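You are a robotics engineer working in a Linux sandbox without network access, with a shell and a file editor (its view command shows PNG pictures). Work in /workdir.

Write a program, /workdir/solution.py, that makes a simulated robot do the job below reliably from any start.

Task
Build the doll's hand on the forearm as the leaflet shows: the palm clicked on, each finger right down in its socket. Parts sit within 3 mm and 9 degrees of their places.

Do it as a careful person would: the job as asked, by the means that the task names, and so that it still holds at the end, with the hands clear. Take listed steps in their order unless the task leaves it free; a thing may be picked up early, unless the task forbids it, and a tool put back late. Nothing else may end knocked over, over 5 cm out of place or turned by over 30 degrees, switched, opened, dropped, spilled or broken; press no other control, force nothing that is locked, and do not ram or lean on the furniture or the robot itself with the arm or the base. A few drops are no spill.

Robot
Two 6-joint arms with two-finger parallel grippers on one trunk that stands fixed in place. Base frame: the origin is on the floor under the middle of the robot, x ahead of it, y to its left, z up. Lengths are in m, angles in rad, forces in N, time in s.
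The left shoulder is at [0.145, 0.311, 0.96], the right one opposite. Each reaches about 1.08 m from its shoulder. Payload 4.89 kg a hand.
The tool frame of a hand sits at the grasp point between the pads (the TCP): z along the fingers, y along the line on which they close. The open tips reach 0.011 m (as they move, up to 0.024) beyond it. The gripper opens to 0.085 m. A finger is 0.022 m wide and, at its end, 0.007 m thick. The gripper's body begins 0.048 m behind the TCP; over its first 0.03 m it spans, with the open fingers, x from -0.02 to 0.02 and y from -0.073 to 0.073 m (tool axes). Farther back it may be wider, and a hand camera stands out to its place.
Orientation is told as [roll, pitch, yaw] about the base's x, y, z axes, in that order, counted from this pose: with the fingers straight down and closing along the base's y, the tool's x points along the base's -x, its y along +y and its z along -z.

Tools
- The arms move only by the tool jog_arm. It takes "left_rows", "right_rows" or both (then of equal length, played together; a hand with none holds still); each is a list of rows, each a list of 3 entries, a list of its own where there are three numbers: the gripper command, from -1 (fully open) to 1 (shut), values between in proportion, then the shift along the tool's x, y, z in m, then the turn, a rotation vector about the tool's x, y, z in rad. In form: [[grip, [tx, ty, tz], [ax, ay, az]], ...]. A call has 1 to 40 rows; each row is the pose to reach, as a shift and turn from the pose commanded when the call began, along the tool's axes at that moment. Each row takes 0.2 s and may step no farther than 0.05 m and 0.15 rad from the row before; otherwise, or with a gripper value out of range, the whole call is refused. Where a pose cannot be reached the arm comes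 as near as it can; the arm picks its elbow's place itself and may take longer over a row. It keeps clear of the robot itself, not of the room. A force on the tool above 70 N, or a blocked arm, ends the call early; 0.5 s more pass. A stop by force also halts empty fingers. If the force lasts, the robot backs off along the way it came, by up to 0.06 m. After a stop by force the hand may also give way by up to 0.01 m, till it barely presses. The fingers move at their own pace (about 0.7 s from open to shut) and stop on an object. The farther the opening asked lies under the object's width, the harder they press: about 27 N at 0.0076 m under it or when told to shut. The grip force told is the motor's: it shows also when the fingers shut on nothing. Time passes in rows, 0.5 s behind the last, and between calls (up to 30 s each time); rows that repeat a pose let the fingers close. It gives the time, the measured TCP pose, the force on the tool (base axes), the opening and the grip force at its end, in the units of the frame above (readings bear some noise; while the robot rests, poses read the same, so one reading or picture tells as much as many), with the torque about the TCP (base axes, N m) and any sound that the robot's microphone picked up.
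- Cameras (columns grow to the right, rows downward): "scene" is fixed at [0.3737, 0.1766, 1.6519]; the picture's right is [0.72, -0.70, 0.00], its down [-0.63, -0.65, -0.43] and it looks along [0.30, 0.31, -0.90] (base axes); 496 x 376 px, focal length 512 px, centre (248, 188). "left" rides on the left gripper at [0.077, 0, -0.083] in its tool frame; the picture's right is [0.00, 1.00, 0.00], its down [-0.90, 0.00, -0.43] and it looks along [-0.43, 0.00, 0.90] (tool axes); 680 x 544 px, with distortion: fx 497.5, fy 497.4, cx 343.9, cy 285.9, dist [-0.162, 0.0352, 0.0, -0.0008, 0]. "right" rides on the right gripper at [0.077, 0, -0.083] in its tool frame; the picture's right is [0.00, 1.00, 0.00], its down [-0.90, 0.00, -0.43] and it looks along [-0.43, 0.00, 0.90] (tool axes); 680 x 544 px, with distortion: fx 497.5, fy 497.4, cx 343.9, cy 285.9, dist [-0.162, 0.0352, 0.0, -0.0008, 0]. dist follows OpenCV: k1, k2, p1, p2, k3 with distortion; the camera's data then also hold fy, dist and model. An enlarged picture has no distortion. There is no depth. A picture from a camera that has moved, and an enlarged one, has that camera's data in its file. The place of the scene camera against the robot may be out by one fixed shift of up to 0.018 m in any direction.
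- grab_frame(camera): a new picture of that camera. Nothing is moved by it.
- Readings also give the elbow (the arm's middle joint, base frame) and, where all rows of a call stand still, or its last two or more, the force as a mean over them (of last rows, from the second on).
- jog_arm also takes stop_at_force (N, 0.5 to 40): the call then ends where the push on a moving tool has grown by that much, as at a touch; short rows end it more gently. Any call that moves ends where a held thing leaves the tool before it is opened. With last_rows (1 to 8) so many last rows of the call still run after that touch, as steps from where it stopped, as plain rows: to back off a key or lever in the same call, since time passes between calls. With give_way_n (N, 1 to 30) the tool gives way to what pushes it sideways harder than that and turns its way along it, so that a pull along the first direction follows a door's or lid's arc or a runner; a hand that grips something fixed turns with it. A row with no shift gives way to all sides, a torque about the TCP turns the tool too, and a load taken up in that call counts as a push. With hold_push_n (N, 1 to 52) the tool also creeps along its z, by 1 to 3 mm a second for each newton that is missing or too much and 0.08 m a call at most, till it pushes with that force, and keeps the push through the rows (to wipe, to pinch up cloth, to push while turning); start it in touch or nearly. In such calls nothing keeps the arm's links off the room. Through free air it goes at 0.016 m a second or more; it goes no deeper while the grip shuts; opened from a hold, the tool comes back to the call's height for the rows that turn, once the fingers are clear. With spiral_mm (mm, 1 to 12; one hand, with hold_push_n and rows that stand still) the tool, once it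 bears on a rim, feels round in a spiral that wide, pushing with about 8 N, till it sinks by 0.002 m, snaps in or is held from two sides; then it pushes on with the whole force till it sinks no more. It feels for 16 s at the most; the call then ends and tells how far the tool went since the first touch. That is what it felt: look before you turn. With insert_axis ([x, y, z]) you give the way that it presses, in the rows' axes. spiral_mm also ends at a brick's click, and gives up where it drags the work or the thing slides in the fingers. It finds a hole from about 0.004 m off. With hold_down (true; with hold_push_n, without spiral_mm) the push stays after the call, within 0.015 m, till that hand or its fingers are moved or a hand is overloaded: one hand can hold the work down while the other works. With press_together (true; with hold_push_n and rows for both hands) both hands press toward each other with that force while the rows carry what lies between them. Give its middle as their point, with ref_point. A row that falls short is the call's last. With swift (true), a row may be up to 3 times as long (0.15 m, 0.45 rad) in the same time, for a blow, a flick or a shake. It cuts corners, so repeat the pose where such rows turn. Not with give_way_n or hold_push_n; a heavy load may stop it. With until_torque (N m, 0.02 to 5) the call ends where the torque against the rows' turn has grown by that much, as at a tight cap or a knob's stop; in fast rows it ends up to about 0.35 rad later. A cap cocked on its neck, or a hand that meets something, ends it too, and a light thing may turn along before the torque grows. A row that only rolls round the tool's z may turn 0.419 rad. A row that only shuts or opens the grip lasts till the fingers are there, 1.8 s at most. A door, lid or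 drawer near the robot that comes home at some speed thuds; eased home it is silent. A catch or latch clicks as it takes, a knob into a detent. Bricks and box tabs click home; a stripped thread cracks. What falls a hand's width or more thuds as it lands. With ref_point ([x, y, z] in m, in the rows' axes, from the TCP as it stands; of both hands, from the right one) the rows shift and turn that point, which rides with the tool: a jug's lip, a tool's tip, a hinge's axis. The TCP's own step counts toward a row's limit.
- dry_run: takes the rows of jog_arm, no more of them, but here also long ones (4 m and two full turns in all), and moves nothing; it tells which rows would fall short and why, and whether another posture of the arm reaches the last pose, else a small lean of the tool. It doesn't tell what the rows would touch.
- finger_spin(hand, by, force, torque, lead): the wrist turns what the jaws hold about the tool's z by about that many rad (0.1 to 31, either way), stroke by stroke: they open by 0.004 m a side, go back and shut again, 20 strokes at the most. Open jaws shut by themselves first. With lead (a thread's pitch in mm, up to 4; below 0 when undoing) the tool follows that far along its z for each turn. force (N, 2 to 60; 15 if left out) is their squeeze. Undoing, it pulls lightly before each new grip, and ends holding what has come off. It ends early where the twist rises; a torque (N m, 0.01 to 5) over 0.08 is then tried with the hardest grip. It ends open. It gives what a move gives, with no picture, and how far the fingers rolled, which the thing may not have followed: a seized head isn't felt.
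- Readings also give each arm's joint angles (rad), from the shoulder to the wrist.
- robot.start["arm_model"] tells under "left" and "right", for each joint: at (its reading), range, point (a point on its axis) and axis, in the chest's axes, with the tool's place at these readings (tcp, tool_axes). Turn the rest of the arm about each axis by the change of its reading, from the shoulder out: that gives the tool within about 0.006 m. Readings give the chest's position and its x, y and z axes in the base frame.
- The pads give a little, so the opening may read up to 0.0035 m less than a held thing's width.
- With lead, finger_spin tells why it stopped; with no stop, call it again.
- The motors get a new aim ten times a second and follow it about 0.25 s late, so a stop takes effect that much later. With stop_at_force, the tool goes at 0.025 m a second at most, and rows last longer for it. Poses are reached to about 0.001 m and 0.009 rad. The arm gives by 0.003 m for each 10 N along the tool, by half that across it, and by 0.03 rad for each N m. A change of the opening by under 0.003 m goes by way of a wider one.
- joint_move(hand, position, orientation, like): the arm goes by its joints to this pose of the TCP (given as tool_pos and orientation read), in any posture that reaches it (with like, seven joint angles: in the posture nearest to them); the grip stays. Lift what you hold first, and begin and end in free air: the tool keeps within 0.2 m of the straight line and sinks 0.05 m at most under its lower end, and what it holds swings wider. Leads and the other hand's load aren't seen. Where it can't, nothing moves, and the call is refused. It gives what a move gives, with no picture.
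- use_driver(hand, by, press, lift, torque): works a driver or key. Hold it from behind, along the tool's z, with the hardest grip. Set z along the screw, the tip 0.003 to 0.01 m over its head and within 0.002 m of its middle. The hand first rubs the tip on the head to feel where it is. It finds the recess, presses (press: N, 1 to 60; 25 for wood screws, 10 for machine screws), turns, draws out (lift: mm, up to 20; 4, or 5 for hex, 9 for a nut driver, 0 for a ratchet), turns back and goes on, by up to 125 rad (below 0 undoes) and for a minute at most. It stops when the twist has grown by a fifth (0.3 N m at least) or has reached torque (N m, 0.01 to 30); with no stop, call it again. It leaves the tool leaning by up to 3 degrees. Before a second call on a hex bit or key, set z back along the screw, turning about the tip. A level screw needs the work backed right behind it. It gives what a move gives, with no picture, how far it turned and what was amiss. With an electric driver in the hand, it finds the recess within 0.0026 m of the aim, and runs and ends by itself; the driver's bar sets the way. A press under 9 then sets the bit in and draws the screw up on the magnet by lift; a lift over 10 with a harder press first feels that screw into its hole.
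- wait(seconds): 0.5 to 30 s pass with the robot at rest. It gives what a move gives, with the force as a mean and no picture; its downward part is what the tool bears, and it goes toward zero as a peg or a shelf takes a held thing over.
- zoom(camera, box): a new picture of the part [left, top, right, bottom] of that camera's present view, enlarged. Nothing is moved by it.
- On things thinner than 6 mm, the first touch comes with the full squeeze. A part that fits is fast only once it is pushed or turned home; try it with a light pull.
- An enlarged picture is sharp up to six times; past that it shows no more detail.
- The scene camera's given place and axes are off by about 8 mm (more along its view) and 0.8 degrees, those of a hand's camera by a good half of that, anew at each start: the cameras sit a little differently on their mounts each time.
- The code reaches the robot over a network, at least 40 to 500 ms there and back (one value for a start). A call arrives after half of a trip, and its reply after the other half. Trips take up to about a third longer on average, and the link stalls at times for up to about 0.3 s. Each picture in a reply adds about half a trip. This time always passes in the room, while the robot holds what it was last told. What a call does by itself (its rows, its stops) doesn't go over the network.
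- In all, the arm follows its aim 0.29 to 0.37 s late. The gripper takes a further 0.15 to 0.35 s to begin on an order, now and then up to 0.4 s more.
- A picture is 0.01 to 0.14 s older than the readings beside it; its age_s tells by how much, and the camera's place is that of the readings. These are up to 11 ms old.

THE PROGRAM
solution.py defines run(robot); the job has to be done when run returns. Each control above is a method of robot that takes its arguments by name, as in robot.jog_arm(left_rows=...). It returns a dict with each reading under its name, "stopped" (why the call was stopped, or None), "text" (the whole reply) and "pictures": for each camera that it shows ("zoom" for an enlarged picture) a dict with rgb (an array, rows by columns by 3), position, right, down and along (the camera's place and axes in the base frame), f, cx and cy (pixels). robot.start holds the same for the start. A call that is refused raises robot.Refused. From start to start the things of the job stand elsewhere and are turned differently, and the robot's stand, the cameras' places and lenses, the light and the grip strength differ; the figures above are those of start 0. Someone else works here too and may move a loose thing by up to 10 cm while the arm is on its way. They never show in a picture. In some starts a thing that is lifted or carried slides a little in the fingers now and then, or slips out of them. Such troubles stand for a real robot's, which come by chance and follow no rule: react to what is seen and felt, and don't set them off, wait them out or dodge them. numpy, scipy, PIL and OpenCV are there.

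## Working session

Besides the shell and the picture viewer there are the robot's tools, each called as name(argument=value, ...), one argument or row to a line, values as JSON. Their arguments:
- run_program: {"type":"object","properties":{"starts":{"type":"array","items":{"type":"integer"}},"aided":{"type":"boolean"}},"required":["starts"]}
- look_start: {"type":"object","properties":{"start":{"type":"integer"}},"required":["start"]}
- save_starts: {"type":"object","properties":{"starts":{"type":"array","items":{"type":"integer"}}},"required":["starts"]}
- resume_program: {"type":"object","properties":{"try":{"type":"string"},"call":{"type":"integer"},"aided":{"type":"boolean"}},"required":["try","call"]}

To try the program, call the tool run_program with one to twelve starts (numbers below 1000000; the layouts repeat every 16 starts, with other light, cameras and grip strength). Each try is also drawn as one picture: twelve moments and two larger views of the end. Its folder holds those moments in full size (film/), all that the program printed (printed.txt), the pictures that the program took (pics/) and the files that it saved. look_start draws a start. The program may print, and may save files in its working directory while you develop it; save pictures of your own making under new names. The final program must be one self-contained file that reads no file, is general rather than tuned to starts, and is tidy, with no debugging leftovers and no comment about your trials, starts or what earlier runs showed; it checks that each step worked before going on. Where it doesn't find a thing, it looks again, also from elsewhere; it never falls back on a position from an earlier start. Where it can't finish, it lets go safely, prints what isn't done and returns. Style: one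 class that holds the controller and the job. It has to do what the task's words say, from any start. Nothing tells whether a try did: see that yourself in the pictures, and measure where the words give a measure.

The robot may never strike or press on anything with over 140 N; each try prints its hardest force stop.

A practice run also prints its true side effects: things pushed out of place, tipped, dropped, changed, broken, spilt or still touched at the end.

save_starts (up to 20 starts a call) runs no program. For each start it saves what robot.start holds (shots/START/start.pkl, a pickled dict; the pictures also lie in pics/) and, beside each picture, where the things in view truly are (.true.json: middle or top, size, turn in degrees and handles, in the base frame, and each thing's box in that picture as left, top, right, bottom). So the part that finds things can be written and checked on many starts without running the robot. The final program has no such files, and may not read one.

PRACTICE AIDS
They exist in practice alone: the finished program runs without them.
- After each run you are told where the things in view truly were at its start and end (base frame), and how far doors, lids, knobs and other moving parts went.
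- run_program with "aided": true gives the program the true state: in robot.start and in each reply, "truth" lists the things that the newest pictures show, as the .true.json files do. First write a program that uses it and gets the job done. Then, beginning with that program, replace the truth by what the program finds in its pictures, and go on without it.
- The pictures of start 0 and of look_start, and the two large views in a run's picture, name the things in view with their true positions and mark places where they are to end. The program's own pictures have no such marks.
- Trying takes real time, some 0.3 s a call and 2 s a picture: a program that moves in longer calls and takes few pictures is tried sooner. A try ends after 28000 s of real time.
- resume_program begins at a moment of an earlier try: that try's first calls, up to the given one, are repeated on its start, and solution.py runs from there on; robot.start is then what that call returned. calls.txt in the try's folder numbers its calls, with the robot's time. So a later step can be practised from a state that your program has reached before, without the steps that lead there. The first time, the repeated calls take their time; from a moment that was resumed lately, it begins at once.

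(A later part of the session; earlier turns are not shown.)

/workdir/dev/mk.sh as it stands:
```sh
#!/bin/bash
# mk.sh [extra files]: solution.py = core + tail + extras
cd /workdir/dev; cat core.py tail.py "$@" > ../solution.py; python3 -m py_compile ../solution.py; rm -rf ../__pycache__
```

```bash
cd /workdir/dev; cat tail.py; cat show.sh; cat k.py
```

```text
# ---------------------------------------------------------------- development only
import base64, sys, time, pickle, traceback, builtins
np.set_printoptions(suppress=True, precision=1, linewidth=200)
OUT = None
HOOKS = {}
MAXCALLS = 520
RESUME = None
MAIN = lambda B: B.run()


def dbg(*a):
    print(*a, file=OUT, flush=True)


class Spy:
    def __init__(s, robot):
        s.robot, s.start, s.Refused, s.n, s.T, s.t, s.log, s.B = robot, robot.start, robot.Refused, 0, {}, 0, [], None
        s.note(robot.start)
        s.states = {}

    def note(s, r):
        s.t = r.get('t', s.t)
        for t in r.get('truth') or []:
            s.T[t['name']] = dict(t, at=s.t)

    def __getattr__(s, name):
        def call(**kw):
            if s.n >= MAXCALLS:
                raise RuntimeError('call budget')
            s.states[s.n] = s.B.state()
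            try:
                r = getattr(s.robot, name)(**kw)
            except s.Refused as e:
                dbg('      REFUSED', name, e)
                raise
            s.n += 1
            s.note(r)
            B = s.B
            chain = '/'.join(f.name for f in traceback.extract_stack()[:-1] if hasattr(HandBuilder, f.name) and f.name not in ('run', 'build_hand', 'attempt', 'snap', 'jog'))
            if r.get('pictures') and name in ('zoom', 'grab_frame'):
                p = dict(next(iter(r['pictures'].values())))
                p['jpg'] = cv2.imencode('.jpg', p.pop('rgb')[..., ::-1], [cv2.IMWRITE_JPEG_QUALITY, 93, cv2.IMWRITE_JPEG_SAMPLING_FACTOR, cv2.IMWRITE_JPEG_SAMPLING_FACTOR_444])[1]
                s.log.append(dict(n=s.n, tag=chain, pic=p, tool=B.tool.copy(), op=B.opening / 1e3, T={k: dict(v) for k, v in s.T.items()}, t=s.t, before=B.state(), part=B.now))
                dbg(f'    #{s.n} t={s.t:.0f} PIC[{len(s.log) - 1}] {chain}')
            elif name == 'jog_arm' and 'left_rows' in kw:
                row = kw['left_rows'][-1]
                goal = B.aim @ shift(*row[1]) @ turn(*row[2])
                tool = shift(*r['left_tool_pos'])
                tool[:3, :3] = Rotation.from_euler('xyz', r['left_orientation']).as_matrix() @ DOWN[:3, :3]
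                e = inv(goal) @ tool
                opt = {k: v for k, v in kw.items() if k not in ('left_rows', 'insert_axis')}
                dbg(f'    #{s.n} t={s.t:.0f} {chain.split("/", 1)[-1]} x{len(kw["left_rows"])} at', tool[:3, 3] * 1e3, 'rpy', np.degrees(r['left_orientation']).round(), 'err', e[:3, 3] * 1e3, (rotvec(e) * 1e3).round(),
                    'F', r['left_force'], 'op', r['left_opening'], opt or '', r['stopped'] or '', r.get('heard') or '')
                if 'hold_push_n' in kw or norm(e[:3, 3]) > 0.01 and not opt:
                    dbg('       TEXT', r['text'].split('left_tool_pos')[0][:400].replace('\n', ' | '), r['left_joint angles'])
            else:
                dbg(f'    #{s.n} t={s.t:.0f} {name}', r.get('stopped') or '')
            return r
        return call


class Dev(HandBuilder):
    now = ''

    def items(s):
        return (s.stand, s.board, s.tang, s.rack, *s.parts)

    def state(s):
        return dict(mount=s.mount.copy(), tint=s.tint, bench=s.bench, items={i.name: (None if i.pose is None else i.pose.copy(), i.done) for i in s.items()}, pressed=[i.name for i in s.items() if i.pressed],
                    held=s.held and (s.held.part.name, s.held.pose.copy(), s.held.grip, s.held.taken), grip=s.grip, aim=s.aim.copy(), last_seen={i.name: i.last_seen for i in s.items()})

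    def restore(s, S, reply):
        s.read(reply)
        s.mount, s.tint, s.bench, s.aim, s.grip = S['mount'], S['tint'], S['bench'], s.tool, S.get('grip', 1)
        for i in s.items():
            i.pose, i.done = S['items'].get(i.name, (None, False))
            i.last_seen = S.get('last_seen', {}).get(i.name)
            i.pressed = i.done or i.name in S.get("pressed", ())
        if S['held']:
            part = next(p for p in s.parts if p.name == S['held'][0])
            s.held = SimpleNamespace(part=part, pose=S['held'][1], grip=S['held'][2] if len(S['held']) > 2 else part.grips[0], taken=S['held'][3] if len(S['held']) > 2 else part.pose)
        s.park_right_arm = s.get_bearings = lambda: None
        s.is_bare = lambda place: s.overview is not None and HandBuilder.is_bare(s, place)

    def truth(s, item):
        key = {'red finger': 'thumb', 'board': 'parts board', 'rack': 'finger rack'}.get(item.name, item.name.split()[0])
        return next((t for k, t in s.robot.T.items() if key in k), None)

    def err(s, item, pose):
        t = s.truth(item)
        if pose is None:
            return 'None'
        c = apply(pose, [0.0037 * (item.name == 'palm'), 0, (t['size'][2] / 2 if t else 0)])
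        mine = 'tilt %.0f yaw %.0f' % (np.arccos(np.clip(pose[2, 2], -1, 1)) / DEG, np.arctan2(pose[1, 0], pose[0, 0]) / DEG)
        return f"{(c - t['centre']) * 1e3} {mine} (true {t['tilt']} {t['yaw']:.0f} age {s.robot.t - t['at']:.0f})" if t else f'{c * 1e3} {mine}'

    def build(s, part):
        s.now = part.name
        dbg('=====', part.name)
        super().build(part)

    def attempt(s, step, *a):
        try:
            step(*a)
            return True
        except (Setback, s.robot.Refused) as e:
            dbg('  SETBACK', e)
            print(f'#{s.robot.n} setback: {e}')
            return False

    def fit(s, *a, **k):
        s.q, pose = super().fit(*a, **k)
        s.qs = getattr(s, 'qs', [])[-8:] + [round(s.q, 2)]
        return s.q, pose


def after(name, say):
    def method(s, *a, **k):
        t0 = time.process_time()
        r = getattr(HandBuilder, name)(s, *a, **k)
        try:
            dbg(f'  {name} [{time.process_time() - t0:.1f}s]', say(s, r, *a, **k))
        except Exception as e:
            dbg('  ', name, 'say failed', repr(e))
        if s.robot.log:
            s.robot.log[-1]['after'] = s.state()
        if name in HOOKS:
            HOOKS[name](s, r, *a)
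        return r
    if hasattr(HandBuilder, name):
        setattr(Dev, name, method)


after('find_stand', lambda s, r: (s.err(s.stand, s.stand.pose), s.tint))
after('calibrate', lambda s, r: f'{s.err(s.stand, s.stand.pose)} mount {s.mount[:3, 3] * 1e3} {rotvec(s.mount) * 1e3} q {s.qs[-5:]}')
after('find_front', lambda s, r: s.err(s.stand, s.stand.pose))
after('follow_stand', lambda s, r: s.err(s.stand, s.stand.pose))
after('track_stand', lambda s, r, *a: f'{r} q {s.q:.2f} {s.err(s.stand, s.stand.pose)}')
after('track_held', lambda s, r, *a: f'q {s.qs[-3:]} in hand {s.held.pose[:3, 3] * 1e3} moved {(s.held.pose @ s.held.grip.pose)[:3, 3] * 1e3} {rotvec(s.held.pose @ s.held.grip.pose) / DEG} vs truth {s.err(s.held.part, s.tool @ s.held.pose)}')
after('take_stock', lambda s, r, *a, **k: '\n' + '\n'.join(f'        {i.name}: {s.err(i, i.pose)}' for i in s.items()[1:] if not i.done and i.pose is not None))
after('inspect', lambda s, r, part, *a: f'{part.name} {s.err(part, part.pose)}')
after('plan', lambda s, r, part: r and f'lie {r.lie} awk {r.awkward} leeway {r.grip.leeway} run {r.grip.run_in} cost {r.grip.cost:.1f} opening {r.grip.opening} in part {r.grip.pose[:3, 3] * 1e3} z {r.grip.pose[:3, 2].round(2).tolist()} take {s.posture(r.start @ r.grip.pose)[0] / DEG} put {s.posture(r.goal @ r.grip.pose)[0] / DEG}')
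after('make_room', lambda s, r, *a: f'slid {s.stand.slid * 1e3} {s.rack.slid * 1e3}')
after('grasp', lambda s, r, part, *a: f'op {s.opening:.1f} {s.err(part, s.tool @ s.held.pose)}')
after('push_home', lambda s, r, goal: f'{r} at {(inv(s.stand.pose @ goal) @ s.tool @ s.held.pose)[:3, 3] * 1e3} {s.sounds}')
after('check', lambda s, r, *a: '\n' + '\n'.join(f'        {p.name}: done {p.done} offset {np.array(s.offset(p, p.pose)) / [MM, MM, DEG]} {s.err(p, p.pose)}' for p in s.parts if p.pose is not None and (p.done or p is a[0])) + f' q {s.qs}')


def run(robot):
    global OUT
    OUT = open('dbg.txt', 'w')
    spy = Spy(robot)
    if RESUME:
        spy.start, S, spy.n = pickle.loads(base64.b64decode(RESUME))
        spy.start['pictures']['left']['rgb'] = np.zeros((544, 680, 3), np.uint8)
    B = spy.B = Dev(spy)
    try:
        if RESUME:
            B.restore(S, robot.start if 'left_tool_pos' in robot.start else robot.wait(seconds=0.5))
        MAIN(B)
    except Exception:
        dbg(traceback.format_exc())
        print(traceback.format_exc()[-200:])
    print(f'calls {spy.n} pictures {len(spy.log)} t {spy.t:.0f} cpu {time.process_time():.0f}')
    pickle.dump(spy.log, open('log.pkl', 'wb'))
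    start = {k: v for k, v in spy.start.items() if k not in ('pictures', 'truth')}
    start['pictures'] = {'left': {k: v for k, v in spy.start['pictures']['left'].items() if k != 'rgb'}}
    pickle.dump((start, spy.states), open('states.pkl', 'wb'))
#!/bin/bash
# show.sh run [from] [to]: condensed log
f=$(ls -d /workdir/runs/$1*/dbg.txt | head -1)
awk -v a=${2:-0} -v b=${3:-99999} '{ if (match($0,/^    #[0-9]+/)) n=substr($0,6,RLENGTH-5)+0; if (n>=a && n<=b) print }' $f | grep -vE '^    #.*(fly/move|settle|set_opening x1 )' | grep -E -v "${X:-^XXX}" | cut -c1-${W:-215} | sed 's/build\/build\///; s/build\///'
import sys,time,json,glob,re,pickle; sys.path.insert(0,'/workdir/dev')
from core import *
from sheet import sheet
np.set_printoptions(suppress=True,precision=2,linewidth=170)
class Fake:
    class Refused(Exception): pass
    def __init__(s,k=0): s.start=pickle.load(open(f'/workdir/shots/{k}/start.pkl','rb'))
_L={}
def load(n):
    if n not in _L:
        d=sorted(glob.glob(f'/workdir/runs/{n}') or glob.glob(f'/workdir/runs/{n}*'))[0]
        _L[n]=pickle.load(open(d+'/log.pkl','rb'))
        fs=sorted(glob.glob(d+'/pics/*_zoom.png'),key=lambda f:int(f.split('/')[-1].split('_')[0])); zs=[e for e in _L[n] if e['pic']['f']>0 and not e['tag'].endswith('find_stand')]
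        if len(fs)==len(zs):
            for e,f in zip(zs,fs): e['file']=f
    return _L[n]
def rgb(e):
    p=e['pic']
    if 'png' in p: return cv2.imdecode(p['png'],1)
    if 'rgb' in p: return p['rgb']
    return (cv2.imread(e['file']) if 'file' in e else cv2.imdecode(p['jpg'],1))[...,::-1].copy()
def items(B): return (B.stand,B.board,B.tang,B.rack,*B.parts)
def named(B,name): return next(i for i in items(B) if i.name.startswith(name))
_B={}
def fresh(cls=HandBuilder):
    if cls not in _B: _B[cls]=cls(Fake())
    B=copy(_B[cls]); m={id(i):copy(i) for i in items(B)}
    for k,v in list(vars(B).items()):
        if id(v) in m: setattr(B,k,m[id(v)])
    B.parts=[m[id(i)] for i in B.parts]; B.fingers=[m[id(i)] for i in B.fingers]; B.failed_grasps=[]
    for i in m.values(): i.false_leads=[]; i.lain=[]
    return B
def restore(e,when='before',cls=None):
    B=fresh(cls or HandBuilder); S=e.get(when,e['before']); B.mount,B.tint,B.bench=S['mount'],S['tint'],S['bench']; B.tool=B.aim=e['tool']; B.opening=e['op']*1e3
    for i in items(B):
        if i.name in S['items']: i.pose,i.done=S['items'][i.name]
    if S['held']: B.held=SimpleNamespace(part=named(B,S['held'][0]),pose=S['held'][1])
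    return B
def pic(B,e):
    d=dict(e['pic']); d['rgb']=rgb(e); p=B.develop(d); p.rgb=d['rgb']; op=e['op']*1e3
    return B.hide(p,[apply(e['tool']@side,list(product(*box.T))) for box in gripper_boxes(op,op)[:3] for side in spins(2)])
def tr(T,item):
    key={'red finger':'thumb','board':'parts board','rack':'finger rack'}.get(item.name,item.name.split()[0])
    return next((t for k,t in T.items() if key in k),None)
def err(T,item,pose):
    t=tr(T,item)
    if pose is None: return 'None'
    if t is None: return '%s'%(pose[:3,3]*1e3)
    c=apply(pose,[0.0037*(item.name=='palm'),0,t['size'][2]/2])
    return '%s tilt %.0f/%d yaw %.0f/%d'%(((c-t['centre'])*1e3).round(1),np.arccos(np.clip(pose[2,2],-1,1))/DEG,t['tilt'],np.arctan2(pose[1,0],pose[0,0])/DEG,t['yaw'])
def draw(B,p,things,gain=1.3):
    im=np.clip(p.rgb*gain,0,255).astype(np.uint8).copy(); im[p.hidden,2]=160
    for shape,pose in things:
        if pose is None: continue
        for c,P,px,n in B.outline(p,shape,pose):
            for q in px: cv2.circle(im,(int(q[0]*16),int(q[1]*16)),20,(0,255,0) if c not in('green','teal') else (255,0,255),-1,cv2.LINE_AA,4)
    return im
def overlay(e,when='after'):
    B=restore(e,when); p=pic(B,e)
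    th=[(i.shape,B.tool@B.held.pose if B.held and B.held.part is i else i.pose) for i in items(B)]
    return draw(B,p,th)
if __name__=='__main__':   # k.py run:idx,idx-idx run:regex ... [cols w]
    S=[]; num=[int(a) for a in sys.argv[1:] if a.isdigit()]
    for a in sys.argv[1:]:
        if ':' not in a: continue
        n,q=a.split(':'); L=load(n)
        if q[0].isdigit():
            for r in q.split(','):
                r=[int(x) for x in r.split('-')]; S+=[(n,i,L[i]) for i in range(r[0],r[-1]+1)]
        else: S+=[(n,i,e) for i,e in enumerate(L) if re.search(q,e['part']+' '+e['tag'])]
    raw='raw' in sys.argv
    sheet([np.clip(rgb(e)*1.3,0,255).astype(np.uint8) if raw else overlay(e) for _,_,e in S[:24]],[f"{n}:{i} {e['part']} {e['tag'].split('/')[-1]}" for n,i,e in S],cols=num[0] if num else 3,w=num[1] if len(num)>1 else 560,flip=True)
```

```bash
cd /workdir/dev; cp core.py core_027.py; ./mk.sh x_drop.py
```

```text
(no output)
```

run_program(
  starts=[33,34,36,40,41,44],
  aided=true,
)

```text
start 33: the program ran to its end; ended at 1330 s after 559 calls; force stops 0; side effects: none; picture: runs/027_start33/film.png
truly, at the start (base frame, m): forearm stand middle [0.621, 0.336, 0.783], turned -123.0 degrees; lace cuff middle [0.61, 0.238, 0.743], turned -104.0 degrees; purple-tipped finger middle [0.605, 0.487, 0.761], turned -99.0 degrees; pink-tipped finger middle [0.598, 0.44, 0.758], turned -99.0 degrees; red-tipped thumb middle [0.646, 0.456, 0.757], turned -99.0 degrees; yellow-tipped finger middle [0.694, 0.473, 0.764], turned -99.0 degrees; green-tipped finger middle [0.686, 0.426, 0.762], turned -99.0 degrees; gold ring middle [0.538, 0.167, 0.734], turned -43.0 degrees; doll palm middle [0.664, 0.17, 0.754], turned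 159.0 degrees; small parts board middle [0.614, 0.237, 0.74], turned -104.0 degrees; finger rack middle [0.646, 0.456, 0.74], turned -99.0 degrees; closed laptop middle [0.726, 0.711, 0.738], turned -9.0 degrees
truly, at the end (base frame, m): forearm stand middle [0.587, 0.344, 0.783], turned -116.0 degrees; lace cuff middle [0.586, 0.344, 0.809], turned -179.0 degrees; purple-tipped finger middle [0.578, 0.325, 0.878], turned -145.0 degrees; pink-tipped finger middle [0.596, 0.365, 0.871], turned 17.0 degrees; red-tipped thumb middle [0.572, 0.314, 0.852], turned -93.0 degrees; yellow-tipped finger middle [0.584, 0.34, 0.885], turned -175.0 degrees; green-tipped finger middle [0.59, 0.352, 0.88], turned 124.0 degrees; gold ring middle [0.584, 0.34, 0.873], turned -131.0 degrees; doll palm middle [0.585, 0.341, 0.846], turned -115.0 degrees; small parts board middle [0.614, 0.237, 0.74], turned -104.0 degrees; finger rack middle [0.656, 0.492, 0.74], turned -98.0 degrees
cuff #18 ok ; palm #66 ok .|.; pink #149 ok .|.; red #233 ok .; green #298 ok .|.; yellow #380 ok ; purple #429 ok .; ring #495 ok gripper missed; []
calls 559 pictures 136 t 1329 cpu 142

start 34: the program ran to its end; ended at 1502 s after 543 calls; force stops 0; side effects: none; picture: runs/027_start34/film.png
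truly, at the start (base frame, m): forearm stand middle [0.662, 0.373, 0.783], turned -99.0 degrees; lace cuff middle [0.637, 0.256, 0.743], turned -104.0 degrees; purple-tipped finger middle [0.646, 0.525, 0.761], turned -103.0 degrees; pink-tipped finger middle [0.636, 0.478, 0.758], turned -103.0 degrees; red-tipped thumb middle [0.685, 0.491, 0.757], turned -103.0 degrees; yellow-tipped finger middle [0.734, 0.505, 0.764], turned -103.0 degrees; green-tipped finger middle [0.723, 0.458, 0.762], turned -103.0 degrees; gold ring middle [0.56, 0.255, 0.742], turned 32.0 degrees; doll palm middle [0.7, 0.207, 0.762], turned -165.0 degrees; finger rack middle [0.685, 0.491, 0.74], turned -103.0 degrees; small parts board middle [0.641, 0.255, 0.74], turned -104.0 degrees
truly, at the end (base frame, m): forearm stand middle [0.632, 0.356, 0.783], turned -96.0 degrees; lace cuff middle [0.632, 0.356, 0.809], turned 24.0 degrees; purple-tipped finger middle [0.631, 0.335, 0.878], turned -62.0 degrees; pink-tipped finger middle [0.633, 0.379, 0.871], turned -16.0 degrees; red-tipped thumb middle [0.631, 0.322, 0.852], turned 131.0 degrees; yellow-tipped finger middle [0.631, 0.349, 0.885], turned -145.0 degrees; green-tipped finger middle [0.633, 0.365, 0.879], turned 141.0 degrees; gold ring middle [0.631, 0.349, 0.873], turned -128.0 degrees; doll palm middle [0.632, 0.352, 0.846], turned -92.0 degrees; small parts board middle [0.641, 0.255, 0.74], turned -104.0 degrees; finger rack middle [0.65, 0.501, 0.74], turned -104.0 degrees
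cuff #18 ok ; palm #70 ok ; pink #116 ok .; red #191 ok .; green #256 ok .; yellow #325 ok .; purple #390 ok .|.; ring #490 ok ; []
calls 543 pictures 140 t 1501 cpu 121

start 36: the program ran to its end; ended at 1336 s after 557 calls; force stops 0; side effects: none; picture: runs/027_start36/film.png
truly, at the start (base frame, m): forearm stand middle [0.663, 0.391, 0.783], turned -121.0 degrees; lace cuff middle [0.653, 0.266, 0.743], turned -101.0 degrees; purple-tipped finger middle [0.632, 0.517, 0.761], turned -87.0 degrees; pink-tipped finger middle [0.635, 0.469, 0.758], turned -87.0 degrees; red-tipped thumb middle [0.679, 0.496, 0.757], turned -87.0 degrees; yellow-tipped finger middle [0.722, 0.523, 0.764], turned -87.0 degrees; green-tipped finger middle [0.725, 0.475, 0.762], turned -87.0 degrees; gold ring middle [0.789, 0.203, 0.734], turned -48.0 degrees; doll palm middle [0.711, 0.251, 0.762], turned -101.0 degrees; finger rack middle [0.679, 0.496, 0.74], turned -87.0 degrees; small parts board middle [0.657, 0.265, 0.74], turned -101.0 degrees
truly, at the end (base frame, m): forearm stand middle [0.634, 0.375, 0.783], turned -120.0 degrees; lace cuff middle [0.635, 0.375, 0.809], turned -129.0 degrees; purple-tipped finger middle [0.624, 0.356, 0.878], turned -36.0 degrees; pink-tipped finger middle [0.644, 0.394, 0.872], turned 103.0 degrees; red-tipped thumb middle [0.618, 0.345, 0.852], turned -174.0 degrees; yellow-tipped finger middle [0.631, 0.369, 0.885], turned -69.0 degrees; green-tipped finger middle [0.638, 0.382, 0.879], turned 94.0 degrees; gold ring middle [0.631, 0.369, 0.874], turned 25.0 degrees; doll palm middle [0.632, 0.371, 0.846], turned -118.0 degrees; finger rack middle [0.676, 0.531, 0.74], turned -86.0 degrees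; small parts board middle [0.657, 0.266, 0.74], turned -101.0 degrees
cuff #18 ok ; palm #66 ok .; pink #132 ok .|something in way|something in way; red #235 ok .|.; green #317 ok .; yellow #386 ok .; purple #456 ok ; ring #506 ok ; []
calls 557 pictures 140 t 1336 cpu 130

start 40: the program ran to its end; ended at 1315 s after 548 calls; force stops 0; side effects: none; picture: runs/027_start40/film.png
truly, at the start (base frame, m): forearm stand middle [0.604, 0.39, 0.783], turned -124.0 degrees; lace cuff middle [0.567, 0.238, 0.739], turned 14.0 degrees; purple-tipped finger middle [0.605, 0.557, 0.761], turned -99.0 degrees; pink-tipped finger middle [0.598, 0.51, 0.758], turned -99.0 degrees; red-tipped thumb middle [0.646, 0.527, 0.757], turned -99.0 degrees; yellow-tipped finger middle [0.694, 0.543, 0.764], turned -99.0 degrees; green-tipped finger middle [0.687, 0.496, 0.762], turned -99.0 degrees; gold ring middle [0.593, 0.291, 0.742], turned -28.0 degrees; doll palm middle [0.659, 0.274, 0.762], turned -101.0 degrees; finger rack middle [0.646, 0.527, 0.74], turned -99.0 degrees; small parts board middle [0.605, 0.289, 0.74], turned -101.0 degrees; closed laptop middle [0.726, 0.782, 0.738], turned -9.0 degrees; photo printer middle [0.756, 0.876, 0.783], turned -9.0 degrees
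truly, at the end (base frame, m): forearm stand middle [0.611, 0.379, 0.783], turned -112.0 degrees; lace cuff middle [0.612, 0.378, 0.809], turned 110.0 degrees; purple-tipped finger middle [0.603, 0.359, 0.878], turned -172.0 degrees; pink-tipped finger middle [0.619, 0.4, 0.871], turned -94.0 degrees; red-tipped thumb middle [0.599, 0.347, 0.852], turned -116.0 degrees; yellow-tipped finger middle [0.609, 0.373, 0.885], turned -18.0 degrees; green-tipped finger middle [0.614, 0.388, 0.88], turned 9.0 degrees; gold ring middle [0.609, 0.373, 0.873], turned -52.0 degrees; doll palm middle [0.61, 0.375, 0.846], turned -111.0 degrees; small parts board middle [0.604, 0.286, 0.74], turned -102.0 degrees; finger rack middle [0.646, 0.526, 0.74], turned -100.0 degrees; hand leaflet middle [0.93, 0.418, 0.863], turned -108.0 degrees
cuff #18 ok ; palm #66 ok .; pink #133 ok ; red #180 ok .; green #249 ok ; yellow #298 ok .; purple #367 ok .; ring #436 ok stand nowhere to be se|stand nowhere to be se; ['palm', 'pink finger', 'red finger', 'green finger', 'yellow finger', 'purple finger']
calls 548 pictures 148 t 1314 cpu 120

start 41: the program ran to its end; ended at 1126 s after 448 calls; force stops 0; side effects: none; picture: runs/027_start41/film.png
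truly, at the start (base frame, m): forearm stand middle [0.656, 0.389, 0.783], turned -98.0 degrees; lace cuff middle [0.606, 0.262, 0.743], turned 103.0 degrees; purple-tipped finger middle [0.662, 0.523, 0.761], turned -93.0 degrees; pink-tipped finger middle [0.659, 0.475, 0.758], turned -93.0 degrees; red-tipped thumb middle [0.705, 0.496, 0.757], turned -93.0 degrees; yellow-tipped finger middle [0.752, 0.518, 0.764], turned -93.0 degrees; green-tipped finger middle [0.749, 0.47, 0.762], turned -93.0 degrees; gold ring middle [0.798, 0.171, 0.734], turned -70.0 degrees; doll palm middle [0.678, 0.205, 0.762], turned -110.0 degrees; finger rack middle [0.705, 0.496, 0.74], turned -93.0 degrees; small parts board middle [0.643, 0.252, 0.74], turned -99.0 degrees; closed laptop middle [0.762, 0.746, 0.738], turned -9.0 degrees
truly, at the end (base frame, m): forearm stand middle [0.618, 0.387, 0.783], turned -95.0 degrees; lace cuff middle [0.618, 0.387, 0.809], turned 65.0 degrees; purple-tipped finger middle [0.616, 0.366, 0.878], turned -170.0 degrees; pink-tipped finger middle [0.621, 0.41, 0.872], turned -52.0 degrees; red-tipped thumb middle [0.615, 0.354, 0.852], turned -175.0 degrees; yellow-tipped finger middle [0.659, 0.433, 0.734], turned 84.0 degrees; green-tipped finger middle [0.619, 0.396, 0.879], turned -169.0 degrees; gold ring middle [0.798, 0.171, 0.734], turned -70.0 degrees; doll palm middle [0.618, 0.383, 0.846], turned -95.0 degrees; small parts board middle [0.643, 0.252, 0.74], turned -99.0 degrees; finger rack middle [0.717, 0.531, 0.74], turned -94.0 degrees
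cuff #18 ok ; palm #66 ok ; pink #111 ok .; red #172 ok .; green #237 ok .|.; yellow #319 FAIL [661, 407, 734] t90 no room to take|no room to take|no room to take|no room to take|no room to take|no room to take|no room to take; purple #382 ok .; ['ring']
calls 448 pictures 124 t 1125 cpu 172

start 44: the program ran to its end; ended at 1589 s after 656 calls; force stops 0; side effects: none; picture: runs/027_start44/film.png
truly, at the start (base frame, m): forearm stand middle [0.627, 0.337, 0.783], turned -99.0 degrees; lace cuff middle [0.63, 0.211, 0.743], turned -106.0 degrees; purple-tipped finger middle [0.608, 0.493, 0.761], turned -97.0 degrees; pink-tipped finger middle [0.601, 0.445, 0.758], turned -97.0 degrees; red-tipped thumb middle [0.649, 0.463, 0.757], turned -97.0 degrees; yellow-tipped finger middle [0.697, 0.481, 0.764], turned -97.0 degrees; green-tipped finger middle [0.691, 0.434, 0.762], turned -97.0 degrees; gold ring middle [0.55, 0.199, 0.742], turned -169.0 degrees; doll palm middle [0.686, 0.19, 0.762], turned -106.0 degrees; finger rack middle [0.649, 0.463, 0.74], turned -97.0 degrees; small parts board middle [0.634, 0.209, 0.74], turned -106.0 degrees
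truly, at the end (base frame, m): forearm stand middle [0.591, 0.336, 0.783], turned -96.0 degrees; lace cuff middle [0.591, 0.336, 0.809], turned -74.0 degrees; purple-tipped finger middle [0.589, 0.314, 0.878], turned -164.0 degrees; pink-tipped finger middle [0.593, 0.359, 0.872], turned 74.0 degrees; red-tipped thumb middle [0.588, 0.302, 0.852], turned -74.0 degrees; yellow-tipped finger middle [0.59, 0.33, 0.885], turned 15.0 degrees; green-tipped finger middle [0.592, 0.345, 0.879], turned 9.0 degrees; gold ring middle [0.59, 0.33, 0.873], turned 163.0 degrees; doll palm middle [0.591, 0.332, 0.846], turned -96.0 degrees; small parts board middle [0.634, 0.209, 0.74], turned -106.0 degrees; finger rack middle [0.658, 0.5, 0.74], turned -98.0 degrees
cuff #18 ok ; palm #66 ok .|slipped out|slipped out|.; pink #189 ok .|.|.; red #302 ok .; green #367 ok ; yellow #417 ok ; purple #466 ok .; ring #532 ok ; []
calls 656 pictures 183 t 1589 cpu 159
```

```bash
cd /workdir/dev; W=220 X='set_opening|creep' ./show.sh 027_start40 436 548 | grep -v '^        ' | head -120
```

```text
    #436 t=1077 PIC[109] check
  track_stand [0.1s] True q 0.73 [0.2 0.  1.2] tilt 0 yaw -124 (true 0 -124 age 0)
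  check [0.3s] 
===== ring
    #439 t=1084 PIC[110] locate/inspect/look_twice
    #441 t=1086 PIC[111] locate/inspect/look_twice
  take_stock [0.1s] 
  inspect [0.8s] ring [-0.2  0.3  0.7] tilt 0 yaw 155 (true 0 -28 age 0)
  plan [0.6s] lie None awk False leeway 0.002 run 0.04 cost 3.0 opening 23.6 in part [ 0.   0.  25.4] z [0.0, 0.0, -1.0] take [  0.5   0.   -0.  -25.6] put [10.3 -0.3  0.4 45.5]
    #445 t=1099 PIC[112] grasp
  grasp [0.1s] op 14.0 [-0.9 -0.1 -0.3] tilt 0 yaw -25 (true 0 -29 age 0)
    #449 t=1107 lift/move x7 at [592.1 291.8 783.6] rpy [  0.  -0. -25.] err [0.3 0.4 0.7] [-0. -4. -0.] F [0.0, 0.5, 0.1] op 0.014   
    #450 t=1109 move x6 at [593.1 290.3 961.4] rpy [  0.  -0. -25.] err [-1.3 -0.5  1.7] [-0. -4. -0.] F [-0.6, 0.7, 0.6] op 0.014   
    #451 t=1112 move x13 at [622.9 407.7 963. ] rpy [-0.  1. 49.] err [0.7 0.6 0.1] [-1. -3.  3.] F [0.4, 0.2, -0.5] op 0.014   
    #452 t=1114 build x4 at [622.9 407.6 963. ] rpy [ 0.  1. 49.] err [0.8 0.6 0.1] [-3. -3.  4.] F [-0.7, 1.0, -0.1] op 0.0242   thud
  SETBACK DROP the ring
    #454 t=1117 PIC[113] recover/follow_stand
  track_stand [0.4s] True q 0.17 [ 0.7 -0.   1.2] tilt 0 yaw -123 (true 0 -124 age 0)
  follow_stand [0.4s] [ 0.7 -0.   1.2] tilt 0 yaw -123 (true 0 -124 age 0)
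===== ring
    #456 t=1122 PIC[114] check
  track_stand [0.1s] True q 0.71 [0.1 0.2 1.2] tilt 0 yaw -124 (true 0 -124 age 0)
  check [0.3s] 
    #458 t=1127 PIC[115] locate
  take_stock [0.1s] 
    #460 t=1129 PIC[116] locate
  take_stock [0.1s] 
    #462 t=1132 PIC[117] locate
  take_stock [0.1s] 
    #464 t=1135 PIC[118] locate
  take_stock [0.8s] 
    #466 t=1138 PIC[119] locate/inspect/look_twice
    #468 t=1140 PIC[120] locate/inspect/look_twice
  take_stock [0.0s] 
  inspect [0.6s] ring [1.2 0.5 0.5] tilt 90 yaw 170 (true 90 -99 age 0)
  plan [1.0s] lie None awk False leeway 0.002 run 0.04 cost 6.0 opening 23.6 in part [19.4  0.  14.9] z [-0.71, 0.0, -0.71] take [ -8.3 -45.   -1.   -1. ] put [ 22.3  39.3 -22.8  25.3]
    #472 t=1155 PIC[121] grasp
  grasp [0.1s] op 14.1 [-0.6  0.   0.5] tilt 90 yaw 64 (true 90 -99 age 0)
    #476 t=1163 lift/move x7 at [749.4 180.5 776.7] rpy [ -0. -45. -10.] err [-0.5  0.2  1.1] [ 0. -0.  0.] F [0.0, 0.4, -0.1] op 0.0141   
    #479 t=1169 PIC[122] insert/look_over_stand
  track_held [0.0s] q [0.68, 0.68, 0.68] in hand [ 1.5  0.1 26.3] moved [-1.7  0.1  2.1] [-0.  0.  0.] vs truth [-0.4  0.4 -0.5] tilt 43 yaw 39 (true 136 -8 age 0)
  track_stand [0.1s] False q 0.14 [-4.9  9.2  1.2] tilt 0 yaw -124 (true 0 -114 age 0)
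    #481 t=1172 PIC[123] insert/look_over_stand/follow_stand
  track_stand [0.5s] False q 0.22 [-4.9  9.2  1.2] tilt 0 yaw -124 (true 0 -114 age 0)
    #483 t=1174 PIC[124] insert/look_over_stand/follow_stand
  track_stand [0.4s] False q 0.22 [-4.9  9.2  1.2] tilt 0 yaw -124 (true 0 -114 age 0)
    #485 t=1176 PIC[125] insert/look_over_stand/follow_stand
  track_stand [0.3s] False q 0.10 [-4.9  9.2  1.2] tilt 0 yaw -124 (true 0 -114 age 0)
    #487 t=1180 PIC[126] insert/look_over_stand/follow_stand
  track_stand [0.4s] False q 0.10 [-4.9  9.2  1.2] tilt 0 yaw -124 (true 0 -114 age 0)
    #489 t=1182 PIC[127] insert/look_over_stand/follow_stand
  track_stand [0.7s] False q 0.21 [-4.9  9.2  1.2] tilt 0 yaw -124 (true 0 -114 age 0)
    #491 t=1186 PIC[128] insert/look_over_stand/follow_stand
  track_stand [0.1s] False q 0.37 [-4.9  9.2  1.2] tilt 0 yaw -124 (true 0 -114 age 0)
  SETBACK the stand is nowhere to be seen
    #494 t=1198 PIC[129] recover/put_back/set_down
  track_held [0.0s] q [0.58, 0.58, 0.51] in hand [ 1.5  0.4 26.6] moved [-1.7  0.4  2.3] [-0.   0.1  0. ] vs truth [0.1 0.1 0.2] tilt 90 yaw -158 (true 90 -99 age 0)
    #495 t=1201 put_back/set_down/lower/move x14 at [748.7 180.6 756.9] rpy [  0. -45. -10.] err [-1.6  0.3 -0.6] [-3. -3. -2.] F [-0.5, -0.4, 1.4] op 0.0141 {'stop_at_force': 4}  
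    #497 t=1205 put_back/set_down/let_go x6 at [711.5 186.8 793.3] rpy [  0. -45. -10.] err [-0.5 -0.1 -1. ] [-2. -2. -1.] F [0.8, 0.0, 0.5] op 0.0238   
    #500 t=1210 PIC[130] recover/follow_stand
  track_stand [0.4s] False q 0.21 [-4.9  9.2  1.2] tilt 0 yaw -124 (true 0 -114 age 0)
    #502 t=1212 PIC[131] recover/follow_stand
  track_stand [0.4s] False q 0.22 [-4.9  9.2  1.2] tilt 0 yaw -124 (true 0 -114 age 0)
    #504 t=1215 PIC[132] recover/follow_stand
  track_stand [0.6s] False q 0.12 [-4.9  9.2  1.2] tilt 0 yaw -124 (true 0 -114 age 0)
    #506 t=1218 PIC[133] recover/follow_stand
  track_stand [0.5s] False q 0.11 [-4.9  9.2  1.2] tilt 0 yaw -124 (true 0 -114 age 0)
    #508 t=1221 PIC[134] recover/follow_stand
  track_stand [0.4s] False q 0.21 [-4.9  9.2  1.2] tilt 0 yaw -124 (true 0 -114 age 0)
    #510 t=1224 PIC[135] recover/follow_stand
  track_stand [0.3s] False q 0.11 [-4.9  9.2  1.2] tilt 0 yaw -124 (true 0 -114 age 0)
  SETBACK the stand is nowhere to be seen
    #512 t=1227 PIC[136] recover/follow_stand
  track_stand [0.2s] False q 0.14 [-4.9  9.2  1.2] tilt 0 yaw -124 (true 0 -114 age 0)
    #514 t=1228 PIC[137] recover/follow_stand
  track_stand [0.2s] False q 0.20 [-4.9  9.2  1.2] tilt 0 yaw -124 (true 0 -114 age 0)
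    #516 t=1231 PIC[138] recover/follow_stand
  track_stand [0.3s] False q 0.09 [-4.9  9.2  1.2] tilt 0 yaw -124 (true 0 -114 age 0)
    #518 t=1234 PIC[139] recover/follow_stand
  track_stand [0.2s] False q 0.15 [-4.9  9.2  1.2] tilt 0 yaw -124 (true 0 -114 age 0)
    #520 t=1237 PIC[140] recover/follow_stand
  track_stand [0.3s] False q 0.24 [-4.9  9.2  1.2] tilt 0 yaw -124 (true 0 -114 age 0)
    #522 t=1240 PIC[141] recover/follow_stand
  track_stand [0.2s] True q 0.11 [1.  0.9 1.2] tilt 0 yaw -114 (true 0 -114 age 0)
  follow_stand [1.8s] [1.  0.9 1.2] tilt 0 yaw -114 (true 0 -114 age 0)
===== ring
    #524 t=1242 PIC[142] locate/inspect/look_twice
    #526 t=1244 PIC[143] locate/inspect/look_twice
  take_stock [0.0s] 
  inspect [1.6s] ring [-0.1  0.4  0.5] tilt 90 yaw 172 (true 90 -99 age 0)
  plan [1.1s] lie None awk True leeway 0.002 run 0.04 cost 6.4 opening 23.6 in part [21.3  0.  13.3] z [-0.71, 0.0, -0.71] take [ -8.5 -45.    0.2   0.2] put [ -2.7  38.8  25.1 -27.1]
  make_room [0.0s] slid 0.0 0.0
    #530 t=1260 PIC[144] grasp
  grasp [0.1s] op 13.9 [-1.   0.4 -0.5] tilt 90 yaw -127 (true 90 -99 age 0)
    #534 t=1268 lift/move x7 at [754.  182.3 778.6] rpy [  0. -45.  -9.] err [-1.  -0.3  1.2] [ 1. -2.  5.] F [-0.1, 1.4, 0.4] op 0.0139   
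    #537 t=1274 PIC[145] insert/look_over_stand
  track_held [0.0s] q [0.67, 0.67, 0.67] in hand [ 5.1 -0.  24.9] moved [-0.5 -0.   0.4] [0. 0. 0.] vs truth [-0.5  0.4  0.5] tilt 43 yaw -20 (true 137 -50 age 0)
  track_stand [0.0s] True q 0.71 [ 0.  -0.1  1.2] tilt 0 yaw -111 (true 0 -111 age 0)
    #540 t=1280 PIC[146] insert
  track_held [0.0s] q [0.74, 0.74, 0.74] in hand [ 5.1  0.1 25.4] moved [-0.6  0.   0.9] [-0.   0.1  0. ] vs truth [-0.5  0.7  0.5] tilt 1 yaw -36 (true 179 -59 age 0)
  track_stand [0.0s] True q 0.62 [0.3 0.2 1.2] tilt 0 yaw -111 (true 0 -111 age 0)
    #542 t=1291 insert/push_home x40 at [628.2 361.2 899.3] rpy [  1.  45. -36.] err [-22.2   1.8  20.7] [1. 2. 1.] F [1.4, 0.5, 2.0] op 0.0139 {'hold_push_n': 4, 'give_way_n': 1}  
       TEXT t: 1290.7 |  [0.038, 0.698, 0.0, 1.269, 1.274, 1.983, -0.438]
    #543 t=1304 insert/push_home x40 at [629.4 362.3 893. ] rpy [  0.  46. -32.] err [-4.7  1.6  4.2] [ 53.  10. -48.] F [0.1, -0.4, 0.5] op 0.0139 {'hold_push_n': 4, 'spiral_mm': 2.5} stopped in row 40 (left hand)
       TEXT t: 1304.0 |  [0.023, 0.726, 0.0, 1.236, 1.239, 1.948, -0.389]
  push_home [0.0s] True at [1.2 1.5 8.7] 
    #545 t=1308 let_go x6 at [660.4 342.7 930.3] rpy [  0.  46. -32.] err [ 1.2 -0.1 -0.1] [ 0. -0.  0.] F [-0.3, -1.3, -0.4] op 0.0239   
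    #548 t=1314 PIC[147] check
  track_stand [0.1s] True q 0.56 [-0.1 -0.2  1.2] tilt 0 yaw -112 (true 0 -112 age 0)
  check [0.1s] 
```

```bash
cd /workdir/dev; W=220 X='set_opening|creep' ./show.sh 027_start41 330 385 | head -90
```

```text
  grasp [0.1s] op 8.4 [-0.  -0.1 -0.7] tilt 0 yaw 19 (true 1 -96 age 0)
    #331 t=793 lift/move x7 at [757.2 549.6 820.4] rpy [ 0.  0. 19.] err [ 0.6 -0.2  0.2] [0. 7. 1.] F [0.1, 0.2, -0.5] op 0.0084   
    #332 t=795 move x5 at [758.4 549.7 992.7] rpy [ 0.  0. 19.] err [-0.6 -0.5  0.1] [0. 7. 1.] F [-1.2, -0.2, 0.4] op 0.0084   
    #333 t=798 move x11 at [685.5 389.7 991.9] rpy [ 0.  1. 55.] err [-0.4 -0.6  1.1] [-1. -1.  1.] F [-1.2, -0.6, -0.3] op 0.0084   
    #334 t=800 build x4 at [685.3 389.6 992.2] rpy [ 0.  1. 55.] err [-0.2 -0.5  0.8] [-1. -1.  1.] F [0.7, 0.2, -0.1] op 0.0181   thud
  SETBACK DROP the yellow finger
    #336 t=803 PIC[85] recover/follow_stand
  track_stand [0.4s] True q 0.10 [ 0.5 -0.5  1.3] tilt 0 yaw -95 (true 0 -95 age 0)
  follow_stand [0.5s] [ 0.5 -0.5  1.3] tilt 0 yaw -95 (true 0 -95 age 0)
===== yellow finger
    #338 t=807 PIC[86] check
  track_stand [0.1s] True q 0.70 [-0.3 -0.8  1.3] tilt 0 yaw -96 (true 0 -95 age 0)
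  check [0.3s] 
        cuff: done True offset [-0.3 36.4  0.3] [-0.9 35.5  0.1] tilt 0 yaw -99 (true 0 65 age 0)
        palm: done True offset [ 0.9 36.5  4. ] [-2.5 36.2  1.4] tilt 1 yaw -99 (true 0 -95 age 0)
        pink finger: done True offset [1.2 0.3 4.8] [-0.5 -0.8  1.6] tilt 25 yaw -96 (true 26 -78 age 0)
        red finger: done True offset [1.4 0.2 4.9] [-1.4 -0.5  1. ] tilt 46 yaw -96 (true 47 -175 age 0)
        green finger: done True offset [0.  0.2 1.4] [-0.3 -0.6 -0.3] tilt 10 yaw -96 (true 10 -169 age 0) q [0.86, 0.86, 0.36, 0.84, 0.84, 0.5, 0.08, 0.08, 0.08]
    #340 t=810 PIC[87] locate
  take_stock [1.3s] 
        board: [-0.7  0.4  0.6] tilt 0 yaw 81 (true 0 -99 age 0)
        tang: [698.4 242.5 736.8] tilt 1 yaw 81
        rack: [ 1.2 -2.   0.6] tilt 0 yaw 85 (true 0 -94 age 0)
        yellow finger: [-0.8 -2.2 10.3] tilt 100 yaw -26 (true 90 -111 age 0)
        purple finger: [ 1.6 -0.2 -0.3] tilt 0 yaw 12 (true 0 -106 age 0)
        ring: [-7.3  0.7  8.9] tilt 65 yaw 156 (true 0 -70 age 0)
    #342 t=816 PIC[88] locate/inspect/look_twice
    #344 t=818 PIC[89] locate/inspect/look_twice
  take_stock [0.0s] 
        board: [-0.7  0.4  0.6] tilt 0 yaw 81 (true 0 -99 age 0)
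        tang: [698.4 242.5 736.8] tilt 1 yaw 81
        rack: [ 1.2 -2.   0.6] tilt 0 yaw 85 (true 0 -94 age 0)
        yellow finger: [-0.1 -0.9 -0.2] tilt 92 yaw -89 (true 90 -111 age 0)
        purple finger: [ 1.6 -0.2 -0.3] tilt 0 yaw 12 (true 0 -106 age 0)
        ring: [-7.3  0.7  8.9] tilt 65 yaw 156 (true 0 -70 age 0)
  inspect [0.9s] yellow finger [-0.1 -0.9  1. ] tilt 90 yaw 158 (true 90 -111 age 0)
  plan [9.1s] None
  make_room [0.0s] slid [  0.  -36.3   0. ] [ 9.8 35.8  0. ]
  SETBACK there is no room to take the yellow finger
    #346 t=833 PIC[90] recover/follow_stand
  track_stand [0.4s] True q 0.29 [ 0.4 -0.6  1.3] tilt 0 yaw -96 (true 0 -95 age 0)
  follow_stand [0.4s] [ 0.4 -0.6  1.3] tilt 0 yaw -96 (true 0 -95 age 0)
===== yellow finger
    #348 t=838 PIC[91] locate/inspect/look_twice
    #350 t=840 PIC[92] locate/inspect/look_twice
  take_stock [0.0s] 
        board: [-0.7  0.4  0.6] tilt 0 yaw 81 (true 0 -99 age 0)
        tang: [698.4 242.5 736.8] tilt 1 yaw 81
        rack: [ 1.2 -2.   0.6] tilt 0 yaw 85 (true 0 -94 age 0)
        yellow finger: [ 0.  -0.8  0.2] tilt 91 yaw 63 (true 90 -111 age 0)
        purple finger: [ 1.6 -0.2 -0.3] tilt 0 yaw 12 (true 0 -106 age 0)
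        ring: [-7.3  0.7  8.9] tilt 65 yaw 156 (true 0 -70 age 0)
  inspect [0.9s] yellow finger [ 0.  -0.8  1. ] tilt 90 yaw 158 (true 90 -111 age 0)
  plan [9.0s] None
  make_room [0.0s] slid [  0.  -36.3   0. ] [ 9.8 35.8  0. ]
  SETBACK there is no room to take the yellow finger
    #352 t=855 PIC[93] recover/follow_stand
  track_stand [0.3s] True q 0.13 [ 0.4 -0.6  1.3] tilt 0 yaw -95 (true 0 -95 age 0)
  follow_stand [0.4s] [ 0.4 -0.6  1.3] tilt 0 yaw -95 (true 0 -95 age 0)
===== yellow finger
    #354 t=860 PIC[94] locate/inspect/look_twice
    #356 t=862 PIC[95] locate/inspect/look_twice
  take_stock [0.0s] 
        board: [-0.7  0.4  0.6] tilt 0 yaw 81 (true 0 -99 age 0)
        tang: [698.4 242.5 736.8] tilt 1 yaw 81
        rack: [ 1.2 -2.   0.6] tilt 0 yaw 85 (true 0 -94 age 0)
        yellow finger: [-0.2 -0.6  0.5] tilt 91 yaw -110 (true 90 -111 age 0)
        purple finger: [ 1.6 -0.2 -0.3] tilt 0 yaw 12 (true 0 -106 age 0)
        ring: [-7.3  0.7  8.9] tilt 65 yaw 156 (true 0 -70 age 0)
  inspect [1.0s] yellow finger [-0.2 -0.6  1. ] tilt 90 yaw 158 (true 90 -111 age 0)
  plan [9.2s] None
  make_room [0.0s] slid [  0.  -36.3   0. ] [ 9.8 35.8  0. ]
  SETBACK there is no room to take the yellow finger
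    #358 t=877 PIC[96] recover/follow_stand
  track_stand [0.6s] True q 0.10 [ 0.5 -0.6  1.3] tilt 0 yaw -95 (true 0 -95 age 0)
  follow_stand [0.7s] [ 0.5 -0.6  1.3] tilt 0 yaw -95 (true 0 -95 age 0)
===== yellow finger
    #360 t=882 PIC[97] locate/inspect/look_twice
    #362 t=884 PIC[98] locate/inspect/look_twice
  take_stock [0.0s] 
        board: [-0.7  0.4  0.6] tilt 0 yaw 81 (true 0 -99 age 0)
        tang: [698.4 242.5 736.8] tilt 1 yaw 81
        rack: [ 1.2 -2.   0.6] tilt 0 yaw 85 (true 0 -94 age 0)
        yellow finger: [-0.  -1.  -0.5] tilt 90 yaw 73 (true 90 -111 age 0)
        purple finger: [ 1.6 -0.2 -0.3] tilt 0 yaw 12 (true 0 -106 age 0)
        ring: [-7.3  0.7  8.9] tilt 65 yaw 156 (true 0 -70 age 0)
  inspect [1.2s] yellow finger [-0. -1.  1.] tilt 90 yaw 158 (true 90 -111 age 0)
  plan [11.3s] None
  make_room [0.0s] slid [  0.  -36.3   0. ] [ 9.8 35.8  0. ]
  SETBACK there is no room to take the yellow finger
```

```bash
cd /workdir/dev; python3 k.py 027_start40:122-128,141 027_start41:87-89,86 4 420; grep -E '^    #(469|47[0-9]|52[7-9]|53[0-6]) ' ../runs/027_start40/dbg.txt | cut -c1-200
```

```text
    #469 t=1144 build/grasp/set_opening x1 at [719.4 129.5 961.7] rpy [ -0.   5. -13.] err [0. 0. 0.] [ 0. -0.  0.] F [1.2, 1.2, -0.5] op 0.0236   
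    #470 t=1146 build/grasp/fly/move x10 at [725.7 184.3 964.3] rpy [  0. -45. -10.] err [-2.  -0.4  1.2] [-3.  0.  2.] F [-0.2, 0.4, 1.1] op 0.0236   
    #471 t=1155 build/grasp/fly/creep/move x26 at [724.8 184.6 786.4] rpy [  0. -45. -10.] err [-1.8 -0.3  0. ] [-3.  0.  2.] F [0.0, 0.3, -0.4] op 0.0236 {'stop_at_force': 6}  
    #472 t=1155 PIC[121] build/build/grasp
    #473 t=1156 build/grasp/creep/move x4 at [729.  183.8 778. ] rpy [  0. -45. -10.] err [ 0.7 -0.3 -0.5] [-6. -0. -1.] F [-0.4, -0.4, -0.1] op 0.0236 {'stop_at_force': 6}  
    #474 t=1159 build/grasp/creep/move x6 at [748.3 180.5 757.1] rpy [ -0. -45. -10.] err [ 1.6 -0.3 -1.9] [8. 1. 1.] F [-1.0, -0.6, -0.1] op 0.0236 {'stop_at_force': 6}  
    #475 t=1161 build/grasp/set_opening x4 at [748.2 180.5 757.1] rpy [ -0. -45. -10.] err [ 0.1 -0.  -0.1] [ 0. -0.  0.] F [0.1, 0.2, 0.7] op 0.0141   
    #476 t=1163 build/lift/move x7 at [749.4 180.5 776.7] rpy [ -0. -45. -10.] err [-0.5  0.2  1.1] [ 0. -0.  0.] F [0.0, 0.4, -0.1] op 0.0141   
    #477 t=1165 build/insert/look_over_stand/fly/move x6 at [748.9 180.7 969.1] rpy [ -0. -45. -10.] err [-1.1  0.3 -0.2] [ 0. -0.  0.] F [0.0, 0.0, 0.0] op 0.0141   
    #478 t=1169 build/insert/look_over_stand/fly/move x18 at [633.5 421.4 966.9] rpy [ 0.  1. 40.] err [ 0.2 -1.2  0.6] [-2.  2. -4.] F [0.1, -0.3, 1.0] op 0.0141   
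    #479 t=1169 PIC[122] build/build/insert/look_over_stand
    #527 t=1249 build/grasp/set_opening x1 at [728.5 127.8 964.6] rpy [  0.   5. -13.] err [0.  0.1 0. ] [-0.  0.  3.] F [1.0, -0.9, -0.3] op 0.0239   
    #528 t=1252 build/grasp/fly/move x10 at [727.7 185.7 961.6] rpy [ -0. -45.  -8.] err [-0.3 -0.8  2.7] [6. 5. 1.] F [-0.1, 1.6, 0.2] op 0.0239   
    #529 t=1260 build/grasp/fly/creep/move x25 at [725.7 186.1 786.2] rpy [ -0. -45.  -8.] err [ 0.5 -0.7  0.6] [6. 5. 1.] F [-0.1, -0.2, -1.2] op 0.0239 {'stop_at_force': 6}  
    #530 t=1260 PIC[144] build/build/grasp
    #531 t=1262 build/grasp/creep/move x4 at [731.9 185.4 779. ] rpy [ -0. -45.  -8.] err [ 0.6 -0.6  0.8] [ 2.  5. -3.] F [0.8, 0.3, 0.0] op 0.0239 {'stop_at_force': 6}  
    #532 t=1264 build/grasp/creep/move x6 at [752.2 182.9 758.7] rpy [  0. -45.  -9.] err [ 0.5 -0.  -0.4] [ 2. -3.  9.] F [-0.3, 0.1, 1.2] op 0.0239 {'stop_at_force': 6}  
    #533 t=1266 build/grasp/set_opening x4 at [752.1 182.9 758.7] rpy [  0. -45.  -9.] err [ 0.4 -0.  -0.4] [ 2. -2.  7.] F [-0.9, 0.0, 0.5] op 0.0139   
    #534 t=1268 build/lift/move x7 at [754.  182.3 778.6] rpy [  0. -45.  -9.] err [-1.  -0.3  1.2] [ 1. -2.  5.] F [-0.1, 1.4, 0.4] op 0.0139   
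    #535 t=1270 build/insert/look_over_stand/fly/move x6 at [755.1 183.  967.6] rpy [  0. -45.  -9.] err [-1.7  0.5  1.9] [2. 1. 6.] F [0.1, -0.4, -0.1] op 0.0139   
    #536 t=1274 build/insert/look_over_stand/fly/move x17 at [648.6 359.5 964.3] rpy [ -0.   2. -20.] err [-1.4  1.1  1.4] [ 2.  3. -2.] F [-0.3, -1.1, 0.3] op 0.0139   
```

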